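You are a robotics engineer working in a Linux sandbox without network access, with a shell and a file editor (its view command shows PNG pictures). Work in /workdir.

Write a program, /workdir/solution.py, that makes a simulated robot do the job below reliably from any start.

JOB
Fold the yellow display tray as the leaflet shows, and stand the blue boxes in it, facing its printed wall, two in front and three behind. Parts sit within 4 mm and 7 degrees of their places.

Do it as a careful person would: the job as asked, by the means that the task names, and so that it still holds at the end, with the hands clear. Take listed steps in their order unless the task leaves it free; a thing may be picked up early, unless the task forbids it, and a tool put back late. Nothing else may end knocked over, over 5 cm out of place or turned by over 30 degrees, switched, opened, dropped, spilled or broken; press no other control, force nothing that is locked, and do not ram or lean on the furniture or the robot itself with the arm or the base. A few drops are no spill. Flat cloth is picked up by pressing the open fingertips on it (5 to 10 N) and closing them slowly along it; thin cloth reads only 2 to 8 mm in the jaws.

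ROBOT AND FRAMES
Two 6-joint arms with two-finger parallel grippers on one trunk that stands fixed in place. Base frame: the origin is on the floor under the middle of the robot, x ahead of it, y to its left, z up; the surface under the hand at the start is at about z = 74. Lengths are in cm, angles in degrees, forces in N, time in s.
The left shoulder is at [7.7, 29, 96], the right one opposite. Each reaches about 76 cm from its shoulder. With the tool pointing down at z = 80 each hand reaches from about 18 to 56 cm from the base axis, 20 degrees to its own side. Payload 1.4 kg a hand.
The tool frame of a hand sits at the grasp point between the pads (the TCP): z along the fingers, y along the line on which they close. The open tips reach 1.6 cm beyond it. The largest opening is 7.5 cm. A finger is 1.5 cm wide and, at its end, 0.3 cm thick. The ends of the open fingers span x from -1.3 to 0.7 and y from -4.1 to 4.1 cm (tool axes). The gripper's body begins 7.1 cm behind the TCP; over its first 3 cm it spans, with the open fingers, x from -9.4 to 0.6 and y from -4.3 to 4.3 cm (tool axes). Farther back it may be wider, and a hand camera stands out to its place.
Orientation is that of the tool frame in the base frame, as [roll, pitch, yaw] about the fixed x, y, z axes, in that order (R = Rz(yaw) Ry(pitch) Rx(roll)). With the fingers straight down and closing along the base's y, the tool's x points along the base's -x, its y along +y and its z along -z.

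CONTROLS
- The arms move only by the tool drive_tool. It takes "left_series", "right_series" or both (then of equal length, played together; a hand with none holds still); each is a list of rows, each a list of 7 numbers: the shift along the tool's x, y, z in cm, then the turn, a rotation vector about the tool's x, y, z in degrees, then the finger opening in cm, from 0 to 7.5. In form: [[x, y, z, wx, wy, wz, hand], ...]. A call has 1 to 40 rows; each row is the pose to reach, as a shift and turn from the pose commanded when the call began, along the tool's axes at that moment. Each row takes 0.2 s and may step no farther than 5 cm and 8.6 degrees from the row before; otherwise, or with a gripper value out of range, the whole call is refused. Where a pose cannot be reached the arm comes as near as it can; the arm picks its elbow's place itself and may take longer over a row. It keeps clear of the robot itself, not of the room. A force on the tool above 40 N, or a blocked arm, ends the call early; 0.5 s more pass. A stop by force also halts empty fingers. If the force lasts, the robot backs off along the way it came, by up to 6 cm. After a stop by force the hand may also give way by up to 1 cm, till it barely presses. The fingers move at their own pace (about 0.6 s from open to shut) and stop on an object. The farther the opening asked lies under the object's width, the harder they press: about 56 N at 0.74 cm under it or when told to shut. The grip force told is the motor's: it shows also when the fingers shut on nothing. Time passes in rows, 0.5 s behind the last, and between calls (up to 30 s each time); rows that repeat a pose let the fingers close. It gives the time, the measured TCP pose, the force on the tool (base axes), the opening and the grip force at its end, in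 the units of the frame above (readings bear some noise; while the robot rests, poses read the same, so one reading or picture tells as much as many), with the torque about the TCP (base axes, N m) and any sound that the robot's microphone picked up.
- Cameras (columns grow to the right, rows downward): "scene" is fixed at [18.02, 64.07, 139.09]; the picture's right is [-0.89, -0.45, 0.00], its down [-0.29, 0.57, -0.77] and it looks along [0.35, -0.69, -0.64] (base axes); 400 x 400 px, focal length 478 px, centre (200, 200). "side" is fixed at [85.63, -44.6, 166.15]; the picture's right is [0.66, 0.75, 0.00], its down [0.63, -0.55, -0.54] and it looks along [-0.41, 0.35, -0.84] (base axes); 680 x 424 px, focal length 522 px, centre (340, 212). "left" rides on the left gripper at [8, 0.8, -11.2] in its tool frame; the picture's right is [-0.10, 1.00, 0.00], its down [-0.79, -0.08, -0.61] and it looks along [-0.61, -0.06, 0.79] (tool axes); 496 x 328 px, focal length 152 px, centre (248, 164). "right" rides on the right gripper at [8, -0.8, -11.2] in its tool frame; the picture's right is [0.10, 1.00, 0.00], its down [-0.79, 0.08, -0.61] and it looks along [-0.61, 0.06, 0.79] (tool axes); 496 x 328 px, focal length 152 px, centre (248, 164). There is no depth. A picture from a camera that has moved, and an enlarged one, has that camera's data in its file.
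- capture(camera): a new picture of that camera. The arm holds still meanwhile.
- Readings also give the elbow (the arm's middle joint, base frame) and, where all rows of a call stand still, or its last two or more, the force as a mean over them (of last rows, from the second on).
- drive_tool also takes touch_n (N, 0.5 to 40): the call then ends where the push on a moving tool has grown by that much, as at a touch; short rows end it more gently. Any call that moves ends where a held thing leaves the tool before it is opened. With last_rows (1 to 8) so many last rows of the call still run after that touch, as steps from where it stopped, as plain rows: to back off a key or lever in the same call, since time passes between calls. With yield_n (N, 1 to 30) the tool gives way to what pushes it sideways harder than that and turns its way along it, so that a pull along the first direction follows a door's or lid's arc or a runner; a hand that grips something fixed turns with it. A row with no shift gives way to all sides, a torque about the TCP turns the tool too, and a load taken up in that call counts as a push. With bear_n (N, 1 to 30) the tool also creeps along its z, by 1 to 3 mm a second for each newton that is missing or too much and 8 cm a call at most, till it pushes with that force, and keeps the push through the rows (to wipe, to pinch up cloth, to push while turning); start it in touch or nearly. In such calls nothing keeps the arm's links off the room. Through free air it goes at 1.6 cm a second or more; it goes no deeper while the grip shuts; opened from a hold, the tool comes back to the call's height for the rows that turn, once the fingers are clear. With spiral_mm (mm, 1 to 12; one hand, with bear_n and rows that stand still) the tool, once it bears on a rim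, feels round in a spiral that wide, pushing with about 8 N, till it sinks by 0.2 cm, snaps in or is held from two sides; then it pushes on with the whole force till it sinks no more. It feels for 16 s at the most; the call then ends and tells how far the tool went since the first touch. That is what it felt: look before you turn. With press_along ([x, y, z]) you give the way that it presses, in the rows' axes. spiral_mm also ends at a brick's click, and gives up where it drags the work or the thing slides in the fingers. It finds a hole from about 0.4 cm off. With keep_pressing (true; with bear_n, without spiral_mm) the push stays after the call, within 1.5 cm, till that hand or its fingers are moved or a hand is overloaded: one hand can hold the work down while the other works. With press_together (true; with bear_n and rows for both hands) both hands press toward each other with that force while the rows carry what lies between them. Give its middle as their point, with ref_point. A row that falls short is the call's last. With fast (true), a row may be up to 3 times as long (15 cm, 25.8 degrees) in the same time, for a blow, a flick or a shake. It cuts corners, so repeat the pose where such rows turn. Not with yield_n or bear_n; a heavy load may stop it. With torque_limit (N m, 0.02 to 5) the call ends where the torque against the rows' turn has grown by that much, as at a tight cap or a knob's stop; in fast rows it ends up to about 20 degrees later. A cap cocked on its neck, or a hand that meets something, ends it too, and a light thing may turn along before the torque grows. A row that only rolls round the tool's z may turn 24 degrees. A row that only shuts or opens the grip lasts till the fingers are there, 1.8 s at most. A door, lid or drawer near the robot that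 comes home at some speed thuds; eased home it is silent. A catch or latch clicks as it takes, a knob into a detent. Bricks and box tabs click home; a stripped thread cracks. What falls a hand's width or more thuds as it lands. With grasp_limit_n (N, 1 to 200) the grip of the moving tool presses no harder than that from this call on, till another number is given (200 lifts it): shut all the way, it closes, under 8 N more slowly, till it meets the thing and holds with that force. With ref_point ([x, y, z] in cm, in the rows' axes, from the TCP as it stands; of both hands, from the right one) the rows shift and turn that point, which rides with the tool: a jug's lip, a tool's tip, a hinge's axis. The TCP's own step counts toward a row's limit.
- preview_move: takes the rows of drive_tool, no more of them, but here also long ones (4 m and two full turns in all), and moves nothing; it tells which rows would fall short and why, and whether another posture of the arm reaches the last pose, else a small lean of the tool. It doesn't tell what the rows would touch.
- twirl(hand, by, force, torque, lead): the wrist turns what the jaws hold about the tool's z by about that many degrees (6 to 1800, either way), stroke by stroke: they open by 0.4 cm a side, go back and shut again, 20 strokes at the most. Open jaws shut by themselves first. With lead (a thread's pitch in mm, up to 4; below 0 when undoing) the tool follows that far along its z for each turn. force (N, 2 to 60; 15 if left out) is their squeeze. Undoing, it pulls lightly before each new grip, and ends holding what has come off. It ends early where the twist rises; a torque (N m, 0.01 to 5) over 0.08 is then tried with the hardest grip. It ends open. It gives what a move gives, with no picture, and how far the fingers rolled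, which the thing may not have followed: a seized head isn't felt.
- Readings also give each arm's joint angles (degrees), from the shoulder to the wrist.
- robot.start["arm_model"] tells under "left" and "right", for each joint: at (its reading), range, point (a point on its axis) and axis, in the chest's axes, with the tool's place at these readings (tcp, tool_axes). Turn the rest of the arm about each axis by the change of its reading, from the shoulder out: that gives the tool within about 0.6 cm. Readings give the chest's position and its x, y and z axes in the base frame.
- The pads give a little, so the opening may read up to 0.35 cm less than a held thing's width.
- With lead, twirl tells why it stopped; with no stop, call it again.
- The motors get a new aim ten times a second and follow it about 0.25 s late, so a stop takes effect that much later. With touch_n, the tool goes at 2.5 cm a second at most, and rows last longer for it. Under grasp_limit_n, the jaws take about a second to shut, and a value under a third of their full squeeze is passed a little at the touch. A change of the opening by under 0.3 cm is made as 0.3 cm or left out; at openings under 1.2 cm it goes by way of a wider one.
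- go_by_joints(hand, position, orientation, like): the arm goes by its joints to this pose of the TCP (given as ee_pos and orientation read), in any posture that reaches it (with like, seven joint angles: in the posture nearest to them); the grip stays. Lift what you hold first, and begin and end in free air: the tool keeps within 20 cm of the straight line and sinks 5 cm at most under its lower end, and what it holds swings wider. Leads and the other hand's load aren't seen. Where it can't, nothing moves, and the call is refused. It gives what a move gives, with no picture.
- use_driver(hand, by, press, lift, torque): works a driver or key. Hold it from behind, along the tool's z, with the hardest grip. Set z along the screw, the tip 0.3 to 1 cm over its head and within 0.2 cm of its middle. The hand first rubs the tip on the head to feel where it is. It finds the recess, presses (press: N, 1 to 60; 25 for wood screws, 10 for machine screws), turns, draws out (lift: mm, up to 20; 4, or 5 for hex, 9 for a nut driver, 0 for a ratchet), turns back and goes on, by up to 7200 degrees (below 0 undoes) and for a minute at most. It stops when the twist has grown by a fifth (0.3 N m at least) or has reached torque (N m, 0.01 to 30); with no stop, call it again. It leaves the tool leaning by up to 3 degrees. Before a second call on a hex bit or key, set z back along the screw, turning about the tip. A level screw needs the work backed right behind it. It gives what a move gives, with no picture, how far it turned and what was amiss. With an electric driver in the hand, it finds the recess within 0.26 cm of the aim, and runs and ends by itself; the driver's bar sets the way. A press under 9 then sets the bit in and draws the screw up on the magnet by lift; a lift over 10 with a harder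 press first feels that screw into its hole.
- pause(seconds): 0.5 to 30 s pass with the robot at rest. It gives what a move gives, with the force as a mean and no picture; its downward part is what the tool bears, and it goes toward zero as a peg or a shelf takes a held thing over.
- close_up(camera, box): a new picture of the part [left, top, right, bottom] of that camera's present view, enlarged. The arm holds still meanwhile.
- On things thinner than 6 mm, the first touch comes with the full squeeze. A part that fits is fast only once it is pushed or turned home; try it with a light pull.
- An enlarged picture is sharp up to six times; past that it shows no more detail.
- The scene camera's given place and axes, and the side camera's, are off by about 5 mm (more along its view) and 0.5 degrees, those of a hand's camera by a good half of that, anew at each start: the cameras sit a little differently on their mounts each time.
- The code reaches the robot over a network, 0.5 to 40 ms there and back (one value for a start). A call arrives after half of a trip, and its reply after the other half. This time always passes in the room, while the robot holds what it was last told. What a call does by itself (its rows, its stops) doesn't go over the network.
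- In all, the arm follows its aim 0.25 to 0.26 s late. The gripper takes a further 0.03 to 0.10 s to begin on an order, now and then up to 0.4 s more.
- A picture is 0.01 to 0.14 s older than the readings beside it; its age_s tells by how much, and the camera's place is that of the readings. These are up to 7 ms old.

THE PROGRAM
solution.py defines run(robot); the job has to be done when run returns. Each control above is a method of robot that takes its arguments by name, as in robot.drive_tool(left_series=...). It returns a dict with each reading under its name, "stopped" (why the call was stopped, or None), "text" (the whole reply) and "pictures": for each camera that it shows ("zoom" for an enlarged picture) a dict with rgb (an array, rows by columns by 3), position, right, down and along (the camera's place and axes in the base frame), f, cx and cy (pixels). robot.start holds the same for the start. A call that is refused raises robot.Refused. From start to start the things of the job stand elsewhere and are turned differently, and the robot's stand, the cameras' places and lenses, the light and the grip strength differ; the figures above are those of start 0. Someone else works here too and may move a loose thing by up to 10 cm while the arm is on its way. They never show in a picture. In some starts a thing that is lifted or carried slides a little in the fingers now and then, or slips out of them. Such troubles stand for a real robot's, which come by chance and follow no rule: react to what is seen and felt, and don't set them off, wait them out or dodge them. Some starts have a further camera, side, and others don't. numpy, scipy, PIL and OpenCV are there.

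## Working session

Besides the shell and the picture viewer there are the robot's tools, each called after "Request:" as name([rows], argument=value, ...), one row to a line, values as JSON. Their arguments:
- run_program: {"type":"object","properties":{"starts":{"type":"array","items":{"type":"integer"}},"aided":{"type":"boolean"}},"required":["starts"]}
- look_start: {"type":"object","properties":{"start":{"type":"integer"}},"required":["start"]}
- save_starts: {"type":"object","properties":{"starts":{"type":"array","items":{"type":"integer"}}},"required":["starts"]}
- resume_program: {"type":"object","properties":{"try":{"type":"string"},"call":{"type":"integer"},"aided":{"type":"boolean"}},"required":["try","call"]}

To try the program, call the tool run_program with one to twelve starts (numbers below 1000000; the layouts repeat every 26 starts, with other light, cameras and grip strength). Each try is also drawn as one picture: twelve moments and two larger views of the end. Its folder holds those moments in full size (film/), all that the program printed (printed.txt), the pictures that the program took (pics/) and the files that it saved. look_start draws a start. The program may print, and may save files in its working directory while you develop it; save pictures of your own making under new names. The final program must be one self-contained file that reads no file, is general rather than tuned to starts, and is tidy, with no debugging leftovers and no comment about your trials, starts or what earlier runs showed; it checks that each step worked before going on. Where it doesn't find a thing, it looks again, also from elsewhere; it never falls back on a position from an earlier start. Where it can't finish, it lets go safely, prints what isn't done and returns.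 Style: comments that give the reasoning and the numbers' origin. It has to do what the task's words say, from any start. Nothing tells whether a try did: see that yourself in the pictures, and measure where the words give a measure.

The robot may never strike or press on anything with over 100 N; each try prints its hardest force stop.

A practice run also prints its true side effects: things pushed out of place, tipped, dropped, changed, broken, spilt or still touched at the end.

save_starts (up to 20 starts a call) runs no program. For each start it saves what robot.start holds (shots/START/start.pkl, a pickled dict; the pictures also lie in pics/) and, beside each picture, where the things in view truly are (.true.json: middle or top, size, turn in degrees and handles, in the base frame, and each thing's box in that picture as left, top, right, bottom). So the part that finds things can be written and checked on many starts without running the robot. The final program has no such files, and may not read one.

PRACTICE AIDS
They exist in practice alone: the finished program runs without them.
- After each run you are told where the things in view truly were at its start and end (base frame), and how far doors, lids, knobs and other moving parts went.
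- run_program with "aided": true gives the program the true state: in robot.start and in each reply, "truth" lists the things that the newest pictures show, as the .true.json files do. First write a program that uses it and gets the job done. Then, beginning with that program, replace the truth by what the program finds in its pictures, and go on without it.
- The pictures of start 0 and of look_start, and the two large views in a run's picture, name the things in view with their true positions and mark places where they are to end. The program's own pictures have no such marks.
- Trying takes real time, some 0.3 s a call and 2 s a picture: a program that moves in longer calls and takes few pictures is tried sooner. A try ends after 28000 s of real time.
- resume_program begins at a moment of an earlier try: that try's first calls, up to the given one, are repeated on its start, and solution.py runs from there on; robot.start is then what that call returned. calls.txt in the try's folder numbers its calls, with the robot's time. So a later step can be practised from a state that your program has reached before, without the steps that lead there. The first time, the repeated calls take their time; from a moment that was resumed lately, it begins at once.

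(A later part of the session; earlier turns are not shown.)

```bash
cd /workdir && cat prog/p3.py
```

```text
# ---------------------------------------------------------------- the bench

# Where the tray is folded: near enough for the wrists to roll over both long walls, far enough
# for the hand cameras to stay off the robot's stand.
HOME = np.array([36.5, -1.5, -94.0])
# What the hands sweep below a box's height while they fold, in the tray's frame.
ELBOW_ROOM = [strip(-24, 15.5, 24, 15.5), strip(-36, 7.5, 36, 7.5) + 4 * Y]
OVER_BOXES = TABLE_Z + 11.5  # fingertips this high pass over everything on the table

# Views for the right hand, mirrored for the left: x, distance from the middle, z, heading,
# tilt, roll. They move every joint widely, and the first three cover that side of the table.
LOOKS = [(36, 28, 92, 20, 0, 0), (49, 29, 91, 0, 15, 0), (47, 16, 88, 85, 5, -10),
         (44, 8, 86, 90, 10, -30), (40, 10, 93, 15, 10, 0), (37, 6, 86, 0, 32, 0),
         (40, 2, 86, -40, 10, 10), (39, 10, 86, 0, 5, 30), (40, 16, 86, 0, 8, -15)]


def distance_map(mask):
    """Each cell's distance from the nearest cell of a mask on the table's map."""
    return CELL * cv2.distanceTransform((mask == 0).astype(np.uint8), cv2.DIST_L2, 5)


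def footprint(parts):
    return fill(MAP.shape, [cells(part) for part in parts]) > 0


class Bench:
    """What is known of the table, the tray and the boxes, and the looks that keep it true."""

    def __init__(self, robot):
        self.body = Body(robot)
        self.arms = self.body.arms
        self.tray = Tray([*MAP.mean((0, 1))[:2], -90])
        self.boxes = []
        self.open = np.zeros(MAP.shape[:2], bool)  # where bare table or the flat blank was seen

    def rise(self, *arms):
        """Take the push off, then go straight up. A loaded arm is a bent spring: let go of what
        it leans on, it would strike the table."""
        self.body.move({arm: [arm.now._replace(gap=arm.aim.gap)] for arm in arms})
        paths = {}
        for arm in arms:
            up = arm.aim.raised(max(0, OVER_BOXES - arm.aim.p[2]))
            inward = (arm.chain.points[0] - up.p) * [1, 1, 0]
            ways = [up._replace(p=up.p + share * inward) for share in (0, 0.05, 0.1, -0.05, 0.2)]
            way = next((pose for pose in ways if arm.reaches(pose, room=0.5)), up)
            paths[arm] = [arm.aim.toward(up, 0.2), way]
        self.body.move(paths, step=2.0)

    def park(self, *arms):
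        goals = {arm: Pose(np.array([30.0, -38 * arm.sx, 92]), facing(0)) for arm in arms}
        goals = {arm: goal for arm, goal in goals.items() if np.linalg.norm(arm.aim.p - goal.p) > 2}
        low = [arm for arm in goals if arm.aim.p[2] < OVER_BOXES - 0.5]
        if low:
            self.rise(*low)
        if goals:
            self.body.travel(goals)

    def reach_over(self, arm, pose):
        """Go to a pose in free air, with the other arm out of the way."""
        self.park(self.arms[-arm.sx])
        if arm.aim.p[2] < min(OVER_BOXES, pose.p[2]) - 1.5:
            self.rise(arm)
        self.body.travel({arm: pose})

    def tour(self, looks):
        views = []
        for sx, arm in self.arms.items():
            for x, out, z, heading, tilt, roll in looks:
                pose = Pose(np.array([x, -sx * out, z], float), facing(sx * heading, tilt, sx * roll))
                if arm.reaches(pose):
                    self.reach_over(arm, pose)
                    views.append(self.body.look(arm))
        return views

    def survey(self):
        """Calibrate the arms on the blank, map the table and find the boxes."""
        self.park(*self.arms.values())
        for _ in range(3):  # the views disagree if the blank is moved meanwhile
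            views = self.tour(LOOKS)
            self.tray = Tray([*MAP.mean((0, 1))[:2], -90])
            self.tray.search(views[1::3], np.arange(-90, 90, 5))
            if calibrate(self.body, views, self.tray):
                break
            for arm in self.arms.values():
                arm.errors = np.zeros(18)
        else:
            raise Trouble("the flat blank was not found")
        for arm in self.arms.values():
            arm.aim = arm.pose_at(arm.aim_q)
        green = sum(view.kind_at(view.pixels(MAP)) == GREEN for view in views) >= 2
        near = distance_map(np.pad(green | footprint(self.tray.parts()), 20)) < 7
        self.open = (distance_map(~near) >= 7)[20:-20, 20:-20]  # with what the boxes hide
        self.open &= MAP[..., 0] > STAND[0]
        self.count_boxes(views)

    def count_boxes(self, views=None):
        """Find all five boxes; those that are still where they were keep what is known of them."""
        for looks in (LOOKS[:3], LOOKS[3:], LOOKS):
            views = views or self.tour(looks)
            self.see_tray(views[2::3])
            kept = [box for box in self.boxes if box not in self.packed and box.is_in(views)]
            if self.tray.closed:
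                views.append(self.look_into_tray(self.arms[-1]))
                kept += standing_in(self.tray, views[-1])
                for view in views:
                    view.tray = self.tray
            self.boxes = kept + find_boxes(views, self.open, self.tray, kept, len(PLACES) - len(kept))
            if len(self.boxes) == len(PLACES):
                return
            views = None
        raise Trouble(f"only {len(self.boxes)} boxes were found")

    @property
    def packed(self):
        return [box for box in self.boxes if self.tray.covers(box.middle)]

    def see_tray(self, views, *change, whole_rim=False):
        """Follow the tray in these views, or else look for it from elsewhere. The boxes in it
        hide some of it, and go where it goes."""
        tray, before, boxes = self.tray, Tray(self.tray.state), self.packed
        hidden = [box.corners(0.5) for box in boxes]
        if not tray.follow([view.without(hidden) for view in views], *change):
            if not tray.follow([view.without(hidden) for view in self.tour(LOOKS[2:5:2])], *change):
                raise Trouble("the tray was lost from sight")
        if whole_rim:
            views[0].origin = views[0].origin - tray.refine(views[0].without(hidden)) * Z
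        for box in boxes:
            box.middle, box.R = tray.point(before.local(box.middle)), tray.R @ before.R.T @ box.R

    def look_into_tray(self, arm):
        """A view of the closed tray's whole rim. The boxes are measured against that, so that
        the camera's own errors cancel."""
        poses = (self.tray.pose(arm.sx, Pose(np.array([0, 2.3 - tilt / 17, 12]), facing(90, tilt), 7.5))
                 for tilt in range(0, 41, 5))
        self.reach_over(arm, next((pose for pose in poses if arm.reaches(pose)), arm.aim))
        view = self.body.look(arm)
        self.see_tray([view], whole_rim=True)
        return view

    def place(self, index):
        return Box.resting(self.tray.point((*PLACES[index], 0)), self.tray.yaw, floor=CARD)


# ---------------------------------------------------------------- moving boxes

class Grasp(namedtuple("Grasp", "arm p R width")):
    """A hand's pose in a box's frame, and the box's width between the jaws."""

    def on(self, box, gap=0.0):
        return Pose(box.middle + box.R @ self.p, box.R @ self.R, gap)

    def holding(self, hand):
        R = hand.R @ self.R.T
        return Box(hand.p - R @ self.p, R)


class Porter:
    """Plans and makes the moves of boxes."""

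    GRIP = 10.0   # N: holds the 110 g many times over and spares the carton
    WEIGHT = 1.1  # N
    # A carried box's distance from other things, and the room left for it to slide down in the
    # fingers: as wanted, and as the least that will do where the arm cannot go so high.
    ROOMS = ((1.4, 1.4), (1.2, 0))

    def __init__(self, bench):
        self.bench, self.body = bench, bench.body
        self.leads = {}  # by arm and place in the tray: how far to aim off, from earlier misses

    def obstacles(self, box):
        others = [other.corners() for other in self.bench.boxes if other is not box]
        points = cloud(self.bench.tray.parts() + others)
        return points[points[:, 2] > TABLE_Z + 0.6]

    def opening(self, grasp, box):
        """In the tray the rows stand 2.5 cm apart, which leaves the fingers little room."""
        return min(7.5, grasp.width + (1.1 if self.bench.tray.covers(box.middle) else 2.2))

    def fits(self, grasp, box, obstacles):
        """Whether the open hand has room at a box. Between boxes in the tray the fingers' thin
        ends will do, which take 1.1 cm less a side: a neighbour just leans away for a moment."""
        spare = 2.2 * (box.standing and self.bench.tray.covers(box.middle))
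        pose = grasp.on(box, self.opening(grasp, box) - spare)
        return self.has_room(grasp.arm, pose, obstacles) and grasp.arm.reaches(self.over(pose))

    @staticmethod
    def has_room(arm, pose, obstacles):
        balls = hand_balls(pose)
        return ((balls[:, 2] - balls[:, 3]).min() > TABLE_Z + 0.2
                and arm.reaches(pose)
                and (cdist(balls[:, :3], obstacles).min(1) - balls[:, 3]).min() > 0.1)

    def grasps(self, box, obstacles):
        """The ways to take a box 1.8 cm under its top, the most upright first. Leaning the
        fingers about the jaws' line gains reach, and lets a fallen box be stood up."""
        found = []
        for tilt in (0, 15, 30, 42, 52) if box.standing else (60, 70, 90, 45, 30, 105, 120, 15, 135):
            for turn, arm in itertools.product((0, 180, 90, 270), self.bench.arms.values()):
                R = facing(turn, tilt)
                grasp = Grasp(arm, (BOX[2] / 2 - 1.8) * Z + R[:, 2], R, BOX[0 if turn % 180 else 1])
                if self.fits(grasp, box, obstacles):
                    found.append(grasp)
        return found

    @staticmethod
    def over(pose):
        return pose.raised(max(4, OVER_BOXES - pose.p[2]))

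    def route(self, grasp, box, goal, obstacles, rooms=ROOMS):
        """The hand's poses from over a box to over its goal, as low as the way allows, or None."""
        arm, start, end = grasp.arm, grasp.on(box), grasp.on(goal)
        if not self.fits(grasp, goal, obstacles) or goal.distance(obstacles).min() < 0.4:
            return None

        def heading(pose):  # counted from the arm's own direction, as the last joint's stops are
            radial = turn_between(Z, X, pose.p - arm.chain.points[0])
            return radial + wrap(turn_between(Z, Y, pose.R[:, 1]) - radial)

        turn = heading(end) - heading(start)
        unturned = end._replace(R=rot(Z, -turn) @ end.R)
        level = [start.toward(unturned, t) for t in np.linspace(0, 1, 13)]
        level = [pose._replace(R=rot(Z, turn * i / 12) @ pose.R, load=np.r_[self.WEIGHT * Z, 0, 0, 0])
                 for i, pose in enumerate(level)]

        def clear(pose, margin, slide):
            held = grasp.holding(pose)
            return (held.distance(obstacles + slide * Z).min() >= margin
                    and held.corners()[:, 2].min() > TABLE_Z + 0.5 and self.has_room(arm, pose, obstacles))

        # Go no higher than it takes to pass over the table, a wall or a box: one that slips out
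        # low stays upright. A box that is nearly in its place is barely lifted.
        nudge = np.abs(goal.corners() - box.corners()).max() < 2
        for room in ((0, 0.5),) * int(nudge) + rooms:
            lifts = sum(room) + 0.3 + np.array([0, RIM, CARD + BOX[2]])
            least = [next((lift for lift in lifts if clear(pose.raised(lift), *room)), lifts[-1])
                     for pose in level]
            way = [pose.raised(max(least[max(0, i - 1):i + 2])) for i, pose in enumerate(level)]
            if all(clear(pose, *room) for pose in way):
                return way
        return None

    def plan(self, box, goals):
        """The first of the goals that the box can be carried to, with the grasp for it."""
        obstacles = self.obstacles(box)
        grasps = self.grasps(box, obstacles)
        for goal in goals if grasps else ():
            inside = self.bench.tray.covers(goal.middle)
            for room, grasp in itertools.product(self.ROOMS, grasps):
                slim = grasp.width == BOX[1] and -grasp.R[2, 2] > cos(35)  # as the tray needs it
                if (slim or not inside) and self.route(grasp, box, goal, obstacles, (room,)):
                    return grasp, goal
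        return None

    def spots(self, box, keep_out):
        """Free spots on the table, the nearest first, and those last that would hinder folding."""
        bench = self.bench
        others = footprint([other.corners() for other in bench.boxes if other is not box])
        edge = distance_map(~bench.open)
        free = ((edge > 4.5) & (np.roll(edge, -10, 0) > 4.5)  # the hand overhangs toward the leaflet
                & (distance_map(others) > 6)
                & (distance_map(keep_out | footprint(bench.tray.parts())) > 4.2))
        hinders = distance_map(footprint([Tray(HOME).point(part) for part in ELBOW_ROOM])) < 6
        out = np.min([np.linalg.norm((MAP - arm.chain.points[0])[..., :2], axis=-1)
                      for arm in bench.arms.values()], 0)
        cost = (np.linalg.norm(MAP - box.middle, axis=-1) + 80 * hinders * (not bench.tray.locked[3])
                + 2 * np.abs(out - np.clip(out, 22, 47)))  # the span of an upright hand
        spots, cost = MAP[::3, ::3][free[::3, ::3]], cost[::3, ::3][free[::3, ::3]]
        return spots[np.argsort(cost)]

    def waiting_places(self, box, keep_out):
        """Places from which one hand can later take the box straight into the tray."""
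        obstacles = self.obstacles(box)
        for spot in self.spots(box, keep_out)[:400]:
            arm = self.bench.arms[1 if spot[1] < HOME[1] else -1]
            radial = turn_between(Z, X, spot - arm.chain.points[0])
            for heading in radial + arm.sx * np.array([0, 30, -30, 60, -60, 90]):
                hands = (Pose(spot + 5.5 * Z, facing(heading, tilt), 6) for tilt in (0, 15, 30))
                if any(self.has_room(arm, hand, obstacles) and arm.reaches(hand.raised(10.5), room=8)
                       for hand in hands):
                    yield Box.resting(spot, heading + 90 + 90 * arm.sx)

    def lying_places(self, box, keep_out):
        """Places near an arm, with the top pointing away, from which a fallen box can be stood up."""
        up = np.eye(3)[np.abs(box.R[2, :2]).argmax()]
        up *= np.sign(box.R[2] @ up)
        for spot, arm in itertools.product(self.spots(box, keep_out), self.bench.arms.values()):
            out = (spot - arm.chain.points[0]) * [1, 1, 0]
            if 27 < np.linalg.norm(out) < 39 and np.linalg.norm(spot - box.middle) > 4:
                yield Box.resting(spot, turn_between(Z, X, out), np.array([Z, np.cross(up, Z), up]))

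    def measure(self, box, view):
        """Update a box from a near view; returns whether it is there."""
        box.looks += 1
        view.tray = self.bench.tray if self.bench.tray.closed else None
        seen = box.measured([view], 1.2)
        named = box.standing and (seen.share > 0.4 and seen.by_name(view) or box.by_name(view))
        if not named and seen.share < 0.55:
            return False
        seen = named or (seen if box.standing else seen.by_print(view))
        box.middle, box.R, box.read = seen.middle, seen.R, seen.read
        return True

    def approach(self, box, goals):
        """Hover over a box until a look from there confirms the plan for it."""
        for _ in range(5):
            plan = self.plan(box, goals())
            if not plan:
                return None
            arm = plan[0].arm
            hover = self.over(plan[0].on(box, 7.5))
            self.bench.reach_over(arm, hover)
            before = Box(box.middle, box.R)
            if not self.measure(box, self.body.look(arm)):
                raise Trouble("a box is not where it was")
            if np.abs(box.corners() - before.corners()).max() < 1.0 and next(iter(goals()), None):
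                return plan
        raise Trouble("a box could not be measured")

    def lower(self, arm, pose):
        self.body.move({arm: [pose]})
        off = arm.now.p - pose.p
        if off[2] > 0.9 or np.linalg.norm(off[:2]) > 1.1:
            raise Trouble("something is in the hand's way")

    def carry(self, box, goals):
        """Take a box to the first of goals() that can be reached; returns whether there was one."""
        plan = self.approach(box, goals)
        way = plan and self.route(plan[0], box, plan[1], self.obstacles(box))
        if not way:
            return False
        grasp, goal = self.pick(plan[0], box), plan[1]
        arm, body, tray = grasp.arm, self.body, self.bench.tray
        place = tray.local(goal.middle)
        lead = self.leads.setdefault((arm, *place.round()), np.zeros(3))
        body.move({arm: way[:1]}, step=1.5)
        body.move({arm: way[1:] + way[-1:]}, step=2.5, turn=8.0)
        self.check_hold(grasp)
        try:
            self.put(grasp, Box(goal.middle + tray.R @ lead, goal.R))
        except Trouble:  # back to where it stood, which is the one place known to be free
            self.check_hold(grasp)
            body.move({arm: way[::-1]}, step=2.0, turn=8.0)
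            raise
        box.middle, box.R = goal.middle, goal.R
        if box in self.bench.packed:
            box.placings += 1
            self.inspect(arm)
            lead[:2] += np.clip((place - tray.local(box.middle))[:2] / 2, -0.2, 0.2)
        elif not self.measure(box, body.look(arm)):
            raise Trouble("a box did not stay where it was put")
        return True

    def pick(self, grasp, box):
        """Close the jaws on a box; returns the grasp as it came out."""
        arm, pose = grasp.arm, grasp.on(box, self.opening(grasp, box))
        self.body.move({arm: [pose.raised(3.8)] * 2}, step=2.0)
        self.body.settle(arm, 0.25)
        self.lower(arm, pose)
        self.body.move({arm: [pose._replace(gap=0.0)] * 6}, grip=self.GRIP)
        self.check_hold(grasp)
        hand = arm.now  # the jaws centre and square the box; the rest of their error stays in the hold
        off = pose.R @ ((hand.p - pose.p) @ pose.R * [1, 0, 1])
        return grasp._replace(p=grasp.p + off @ box.R, R=grasp.R @ rot(Y, rotvec(pose.R.T @ hand.R)[1]))

    def put(self, grasp, goal):
        """Set down a box that is held over its goal. It is let go just before it touches: pressed
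        against the floor, it would jump aside."""
        arm, view, inside = grasp.arm, self.body.look(grasp.arm), self.bench.tray.covers(goal.middle)
        if inside and self.bench.tray.has_moved(view):
            raise Trouble("the tray is not where it was")
        pose = self.as_held(grasp, view).on(goal)._replace(load=arm.aim.load)
        foot = (goal.middle * [1, 1, 0] + TABLE_Z * Z - pose.p) @ pose.R
        for height, within in ((arm.aim.p[2] - pose.p[2] - 0.2, 0.35), (0.25, 0.08)):
            self.lower(arm, pose.raised(height))
            self.body.settle(arm, within if inside else 3 * within, foot)
        self.check_hold(grasp)
        opened = Pose(pose.p, pose.R, self.opening(grasp, goal))
        self.body.move({arm: [arm.aim._replace(gap=opened.gap)] * 3})
        self.body.move({arm: [opened.raised(3.5)] + [self.over(opened)._replace(gap=7.5)] * 3})

    def inspect(self, arm):
        view = self.bench.look_into_tray(arm)
        if not all([self.measure(box, view) for box in self.bench.packed]):
            raise Trouble("a box in the tray is not where it was")

    @staticmethod
    def check_hold(grasp):
        if not -0.6 < grasp.arm.width - grasp.width < 0.5:
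            raise Trouble("a box is not in the jaws")

    @staticmethod
    def as_held(grasp, view):
        """The grasp as the name on the box's top shows it. The camera sees the top aslant, so
        that a box that has slid down seems to have moved back. Up to 0.3 cm of such a shift is
        taken as the grasp's own error, the rest as a slide."""
        hand, box = view.hand, grasp.holding(view.hand)
        names = (box.moved(np.r_[-slide * Z, 0, 0, 0]).by_name(view) for slide in (0, 0.7, 1.4, 2.1))
        named = next(filter(None, names), None) if box.standing else None
        if not named:
            return grasp
        back, sight = np.cross(Z, hand.R[:, 1]), named.middle + BOX[2] / 2 * Z - view.origin
        slope = sight @ back / sight[2]
        shift = (named.middle - box.middle) @ (back - slope * Z)
        error = np.clip(shift, -0.6, 0.3) * (shift < 0.6)
        middle = box.middle + error * back - max(shift - error, 0) / slope * Z
        return grasp._replace(p=box.R.T @ (hand.p - middle))

    def set_aside(self, box, keep_out):
        if not (self.carry(box, lambda: self.waiting_places(box, keep_out))
                or not box.standing and self.carry(box, lambda: self.lying_places(box, keep_out))):
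            raise Trouble("a box cannot be moved from where it is")

    def clear(self, keep_out):
        """Set aside every box that stands on these cells of the map."""
        for _ in range(2 * len(PLACES)):
            boxes = [box for box in self.bench.boxes if (footprint([box.corners()]) & keep_out).any()]
            if not boxes:
                return
            self.set_aside(max(boxes, key=lambda box: (bool(self.grasps(box, self.obstacles(box))),
                                                       box.middle[0])), keep_out)
        raise Trouble("boxes remain in the way")
```

```bash
cd /workdir && sed -n 1,330p prog/p2.py
```

```text
# ---------------------------------------------------------------- seeing

HIDDEN, PLAIN, GREEN, YELLOW, BLUE = range(5)  # what a pixel shows; the table is green
# What lies within and beyond a thing's edge, the surer first: bar codes and glare are plain too.
EDGES = {YELLOW: [([YELLOW], [GREEN, PLAIN])],
         BLUE: [([BLUE, PLAIN], [GREEN, YELLOW]), ([BLUE], [PLAIN])]}

CELL = 0.5  # the table is mapped in cells this wide, as far as the arms reach
MAP = np.stack(np.meshgrid(np.arange(14, 82, CELL), np.arange(-62, 56, CELL), [TABLE_Z],
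                           indexing="ij"), -1)[:, :, 0]


def cells(points):
    """The (column, row) of points in the table's map."""
    return (np.asarray(points)[..., 1::-1] - MAP[0, 0, 1::-1]) / CELL


def fill(shape, outlines):
    """A mask of the convex hulls of several sets of (column, row) points."""
    mask = np.zeros(shape[:2], np.uint8)
    for outline in outlines:
        hull = cv2.convexHull(np.round(np.clip(outline, -4000, 4000) * 16).astype(np.int32))
        cv2.fillConvexPoly(mask, hull, 1, shift=4)
    return mask


def cloud(parts):
    """Points all over some convex parts: along the lines between each two of their corners."""
    return np.vstack([np.linspace(part[a], part[b], 12).reshape(-1, 3) for part in parts
                      for a, b in [np.triu_indices(len(part), 1)]])


class View:
    """A hand's picture with its camera's true place, and each pixel sorted by its colour."""

    def __init__(self, picture, body, arm):
        self.rgb = picture["rgb"].astype(np.float32)
        self.f, self.centre = picture["f"], np.array([picture["cx"], picture["cy"]]) - 0.5
        axes = np.stack([picture["right"], picture["down"], picture["along"]], 1)
        self.arm, self.q, self.rounding = arm, arm.q, arm.rounding
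        self.mount = (arm.reading.R.T @ (picture["position"] - arm.reading.p),
                      arm.reading.R.T @ Rotation.from_matrix(axes).as_matrix())
        self.tray = None  # the closed tray, where its walls may hide boxes
        self.place_camera()
        self.kind = self.sort_pixels(np.vstack([a.balls(a.q, a.width) for a in body.arms.values()]))

    def place_camera(self):
        self.hand, errors = self.arm.pose_at(self.q, self.rounding), self.arm.errors
        self.origin = self.hand.p + self.hand.R @ (self.mount[0] + errors[12:15])
        self.axes = self.hand.R @ from_rotvec(errors[15:18]) @ self.mount[1]

    def sort_pixels(self, robot_balls):
        """Colours are told by log(red / green) and log(blue / green), which shade leaves alone.
        In white light the table has (-0.2, -0.11); that gives each camera's colour cast."""
        height, width = self.rgb.shape[:2]
        grid = np.stack(np.meshgrid(np.arange(1.5, width, 4), np.arange(1.5, height, 4)), -1)
        rays = np.dstack([(grid - self.centre) / self.f, np.ones(grid.shape[:2])]) @ self.axes.T
        rays /= np.linalg.norm(rays, axis=2, keepdims=True)
        to_ball = robot_balls[:, :3] - self.origin
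        tangent = (to_ball ** 2).sum(1) - (robot_balls[:, 3] + 0.15) ** 2
        apart = tangent > 16  # all but the balls round this very camera
        robot = (rays @ to_ball[apart].T > np.sqrt(tangent[apart])).any(2)
        ground = self.origin + rays * (TABLE_Z - self.origin[2]) / np.minimum(rays[..., 2:], -1e-6)
        on_table = (np.abs(ground[..., :2] - [42, -8]) < [24, 36]).all(2) & ~robot
        robot, on_table = (cv2.resize(m.astype(np.float32), (width, height)) > 0.2
                           for m in (robot, on_table))

        smooth = cv2.GaussianBlur(self.rgb, (0, 0), 0.8) + 6
        red, blue = (np.log(smooth[..., i] / smooth[..., 1]) for i in (0, 2))
        table = on_table & (red < -0.08) & (np.abs(blue + 0.12) < 0.15)
        if table.sum() > 2000:
            red -= np.median(red[table]) + 0.2
            blue -= np.median(blue[table]) + 0.11
        kind = np.full((height, width), PLAIN, np.uint8)
        kind[(red + blue < -0.17) & (red < -0.06) & (np.abs(blue + 0.15) < 0.17)] = GREEN
        kind[(blue < -0.45) & (red > -0.05)] = YELLOW
        kind[(blue > 0.15) & (blue - red > 0.47)] = BLUE
        kind[robot | (smooth.max(2) < 30)] = HIDDEN
        return kind

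    def depth(self, points):
        return (points - self.origin) @ self.axes[:, 2]

    def pixels(self, points):
        seen = (points - self.origin) @ self.axes
        return self.centre + self.f * seen[..., :2] / np.maximum(seen[..., 2:], 0.01)

    def kind_at(self, pixels, kind=None):
        kind = self.kind if kind is None else kind
        u, v = np.moveaxis(np.round(pixels).astype(int), -1, 0)
        inside = (u >= 0) & (v >= 0) & (u < kind.shape[1]) & (v < kind.shape[0])
        return np.where(inside, kind[v * inside, u * inside], HIDDEN)

    def shadow(self, points):
        """Where the lines of sight through the points meet the table."""
        sight = points - self.origin
        return self.origin + sight * (TABLE_Z - self.origin[2]) / np.minimum(sight[..., 2:], -0.5)

    def silhouette(self, parts):
        cut = [cloud([p]) for p in parts if self.depth(p).min() <= 1]  # these reach past the lens
        ahead = [p[self.depth(p) > 1] for p in parts + cut]
        return fill(self.kind.shape, [self.pixels(p) for p in ahead if len(p)])

    def without(self, parts):
        """This view with some convex parts blotted out."""
        view = copy.copy(self)
        view.kind = np.where(self.silhouette(parts), HIDDEN, self.kind)
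        return view

    def shows(self, points):
        """Which points are not behind a wall of the closed tray."""
        if not self.tray:
            return np.ones(points.shape[:-1], bool)
        sight = self.origin - points
        to_rim = sight * np.clip((TABLE_Z + RIM - points[..., 2:]) / sight[..., 2:], 0, 1)
        inside = [self.tray.covers(points + share * to_rim) for share in np.linspace(0, 1, 5)]
        return np.all(inside, 0) | ~np.any(inside, 0)

    def kind_of(self, points):
        return np.where(self.shows(points), self.kind_at(self.pixels(points)), HIDDEN)

    def near_face(self, plate):
        """The corners of a card's face that is turned this way; its cut edges are grey."""
        return np.arange(int((plate[1] - plate[0]) @ (self.origin - plate[0]) > 0), len(plate), 2)

    def outline(self, parts, colour):
        """Points every 4 pixels along the outline of some convex parts: each as a mix of two
        corners (first, second, share), with its pixel and its outward normal."""
        found, first, faces = [np.zeros((0, 7))], 0, []
        for part in parts:
            corner = self.pixels(part)
            shown = self.near_face(part) if colour == YELLOW else np.arange(len(part))
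            faces.append(part[shown])
            hull = shown[cv2.convexHull(corner[shown].astype(np.float32), returnPoints=False)[:, 0]]
            for a, b in zip(hull, np.roll(hull, -1)) if self.depth(part).min() > 1 else ():
                run = corner[b] - corner[a]
                length = np.linalg.norm(run) + 1e-9
                normal = np.array([run[1], -run[0]]) / length
                normal *= np.sign(normal @ (corner[a] - corner[shown].mean(0)))
                share = np.arange(2.5, length - 2, max(4, length / 200))[:, None] / length
                one = np.ones_like(share)
                found.append(np.hstack([one * [first + a, first + b], share,
                                        corner[a] + share * run, one * normal]))
            first += len(part)
        found = np.vstack(found)
        for side in (-3, 3):
            found = found[self.kind_at(found[:, 3:5] + side * found[:, 5:]) != HIDDEN]
        u, v = np.round(found[:, 3:5] + 3 * found[:, 5:]).astype(int).T
        found = found[self.silhouette(faces)[v, u] == 0]
        return (found[:, 0].astype(int), found[:, 1].astype(int), found[:, 2:3],
                found[:, 3:5], found[:, 5:])

    def edge_offsets(self, pixels, normals, colour, reach):
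        """How far along each normal the colour ends, within reach pixels (else nan)."""
        steps = np.arange(-np.ceil(reach.max()) - 4, np.ceil(reach.max()) + 5)
        line = (pixels[:, None] + steps[:, None] * normals[:, None]).astype(np.float32)
        kind = self.kind_at(line)
        rgb = cv2.remap(self.rgb, line[..., 0], line[..., 1], cv2.INTER_LINEAR)
        ends = np.zeros((len(line), len(steps) - 8), bool)
        for within, beyond in EDGES[colour]:
            inside, outside = np.isin(kind, within), np.isin(kind, beyond)
            ends |= (inside[:, 2:-6] & inside[:, 3:-5] & ~inside[:, 4:-4] & outside[:, 6:-2]
                     & outside[:, 7:-1] & (np.abs(steps[4:-4]) <= reach[:, None])
                     & ~ends.any(1, keepdims=True))
        nearest = np.where(ends, np.abs(steps[4:-4]), np.inf).argmin(1)
        rgb = rgb[np.arange(len(rgb))[:, None], nearest[:, None] + np.arange(9)]
        # Sum up the thing's share of the pixels across the edge. It is measured square to the
        # background's colour, so that shadows and cut edges count for nothing.
        own, behind = rgb[:, :2].mean(1), rgb[:, 7:].mean(1) + 1e-3
        probe = own - behind * ((own * behind).sum(1) / (behind * behind).sum(1))[:, None]
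        share = (rgb[:, 2:7] * probe[:, None]).sum((1, 2)) / ((own * probe).sum(1) + 1e-3)
        return np.where(ends.any(1), steps[nearest + 2] - 0.5 + np.clip(share, 0, 5), np.nan)


Fit = namedtuple("Fit", "x covariance matched share")


def fit(shape, guess, spread, views, colour, reach=1.5):
    """Move shape(x), a list of convex parts, onto the edges of a colour in the views.

    x starts at guess and is held there as firmly as spread says. Edges are sought within reach
    cm at first, then ever closer. The result tells how many outline points met an edge, and which
    share of the visible ones that is."""
    x = np.array(guess, float)
    prior = 1 / np.asarray(spread, float) ** 2
    for radius in reach * np.array([1, 1, 0.7, 0.45, 0.25, 0, 0]):
        parts = shape(x)
        corners = np.vstack(parts)
        slopes = np.stack([np.vstack(shape(x + d)) - corners for d in 0.01 * np.eye(len(x))], -1)
        rows, tried = [np.zeros((0, len(x) + 2))], 0
        for view in views:
            a, b, t, pixels, normals = view.outline(parts, colour)
            points = (1 - t) * corners[a] + t * corners[b]
            use = view.shows(points) | (colour == YELLOW)
            if not use.any():
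                continue
            depth = view.depth(points)
            span = np.maximum(radius * view.f / depth, 2.5)
            miss = view.edge_offsets(pixels, normals, colour, span)
            pull = np.c_[view.f * normals, -(normals * (pixels - view.centre)).sum(1)]
            moves = 100 * ((1 - t[..., None]) * slopes[a] + t[..., None] * slopes[b])
            J = np.einsum("ni,nik->nk", pull @ view.axes.T / depth[:, None], moves)
            rows.append(np.c_[J, miss, span][use & ~np.isnan(miss)])
            by_box = np.isnan(miss) & (view.kind_at(pixels + 3 * normals) == BLUE)
            tried += (use & ~by_box).sum()  # where a box is in the way, no edge can be asked for
        rows = np.vstack(rows)
        J, miss, span = rows[:, :-2], rows[:, -2], rows[:, -1]
        step = np.zeros(len(x))
        for tolerance in (1, 0.5, 0.3, 0.3):  # stray edges lose their weight
            weight = 1 / (1 + ((miss - J @ step) / (tolerance * span)) ** 2) * 2.5 / span
            information = J.T @ (weight[:, None] * J) + np.diag(prior)
            step = np.linalg.solve(information, J.T @ (weight * miss) + prior * (guess - x))
        x = x + step
    matched = int((np.abs(miss - J @ step) < 1.5).sum())
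    return Fit(x, np.linalg.inv(information), matched, matched / max(tried, 1))


# ---------------------------------------------------------------- the tray

def plate(outline):
    return np.array([(x, y, z) for x, y in outline for z in (0, CARD)], float)


def strip(x0, y0, x1, y1):
    return plate([(x0, -y0), (x0, y0), (x1, y1), (x1, -y1)])


def bend(points, axis, crease, angle):
    """Fold points up about a crease that lies across the given axis."""
    out, up = points[:, axis] - crease, points[:, 2] - CARD / 2
    points = points.copy()
    points[:, axis] = crease + out * cos(angle) - up * sin(angle)
    points[:, 2] = CARD / 2 + out * sin(angle) + up * cos(angle)
    return points


class Tray:
    """Where the tray lies and how far each crease is folded: x, y, yaw and twelve angles."""

    WALLS = {-1: 3, 1: 4}                                       # places in that state, by sy,
    EARS = {(1, -1): 5, (1, 1): 6, (-1, -1): 7, (-1, 1): 8}     # by (sx, sy)
    ENDS = {1: [9, 10, 11], -1: [12, 13, 14]}                   # and by sx

    BASE = strip(-END_X[0], WALL_Y, END_X[0], WALL_Y)
    LONG_WALL = plate([(x, y) for x in (-EAR_X, EAR_X) for y in (WALL_Y, WALL_Y + WALL)])
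    EAR = plate([(EAR_X, 7.25), (17.1, 7.25), (17.55, 7.75), (17.55, 10.45), (15, 11.8),
                 (EAR_X, 12.05)])
    END = [strip(END_X[0], 7.1, END_X[1], 7.1), strip(END_X[1], 6.7, END_X[2], 6.7),
           strip(END_X[2], 6.65, END_TIP, 6.25)]

    WORTH = np.array([0, -1, -1, 1, 0], np.float32)  # of covering a pixel, by its kind

    def __init__(self, state):
        self.state = np.r_[state, np.zeros(15 - len(state))]
        self.locked = np.zeros(15, bool)

    @property
    def yaw(self):
        return self.state[2]

    @property
    def R(self):
        return rot(Z, self.yaw)

    @property
    def closed(self):
        return self.locked[3:].all()

    def point(self, local):
        return np.asarray(local, float) @ self.R.T + [*self.state[:2], TABLE_Z]

    def local(self, point):
        return (point - [*self.state[:2], TABLE_Z]) @ self.R

    def covers(self, points):
        """Whether points lie over its floor."""
        return (np.abs(self.local(points)[..., :2]) < [END_X[0], WALL_Y]).all(-1)

    def pose(self, sx, local):
        """A pose given for the right hand in the tray's frame, for the hand on side sx."""
        turn = self.R * [sx, 1, 1]
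        return Pose(self.point(local.p * [sx, 1, 1]), turn @ local.R * [1, sx, 1], local.gap,
                    np.r_[turn @ local.load[:3], sx * turn @ local.load[3:]])

    def end_parts(self, sx):
        """The outer wall, its top and the inner wall, in the tray's frame as if at its right."""
        parts = list(self.END)
        for i in (2, 1, 0):
            parts[i:] = [bend(p, 0, END_X[i], self.state[self.ENDS[sx][i]]) for p in parts[i:]]
        return parts

    def parts(self):
        parts = [self.BASE]
        for sy in SIDES:
            panels = [self.LONG_WALL] + [
                bend(self.EAR, 0, EAR_X, self.state[self.EARS[sx, sy]]) * [sx, 1, 1] for sx in SIDES]
            parts += [bend(p, 1, WALL_Y, self.state[self.WALLS[sy]]) * [1, sy, 1] for p in panels]
        parts += [p * [sx, 1, 1] for sx in SIDES for p in self.end_parts(sx)]
        R, middle = self.R, [*self.state[:2], TABLE_Z]
        return [p @ R.T + middle for p in parts]

    def search(self, views, turns):
        """Slide and turn the tray as it is folded to where it covers most yellow and least else."""
        half = 70  # cells from the tray's middle to beyond its farthest shadow
        maps = [np.pad(self.WORTH[view.kind_at(view.pixels(MAP))], half) for view in views]
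        best = (-np.inf,)
        for yaw in self.yaw + turns:
            parts = Tray(np.r_[self.state[:2], yaw, self.state[3:]]).parts()
            score = 0
            for view, seen in zip(views, maps):
                stamp = fill((2 * half + 1,) * 2,
                             [cells(view.shadow(p)) - cells(self.state[:2]) + half for p in parts])
                score = score + cv2.matchTemplate(seen, stamp.astype(np.float32), cv2.TM_CCORR)
            at = np.unravel_index(score.argmax(), score.shape)
            best = max(best, (score[at], *MAP[at][:2], yaw))
        self.state[:3] = best[1:]

    def variants(self):
        """For each group of creases that move the same panels: its places and angles to try."""
        for end in self.ENDS.values():
            yield end, list(itertools.product((0, 15, 32, 50, 70, 90), (0, 25, 50, 75), (0, 25, 55, 100)))
        for sy in SIDES:
            ears = [self.EARS[sx, sy] for sx in SIDES]
            yield [self.WALLS[sy]] + ears, [(wall, *pair) for wall in range(0, 101, 10)
                                            for pair in (self.state[ears], (-30, -30))]
        for ear in self.EARS.values():
            yield [ear], np.arange(-45, 91, 15)[:, None]
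        for crease in range(3, 15):
            yield [crease], self.state[crease] + np.array([[-10], [-6], [-3], [3], [6], [10]])
```

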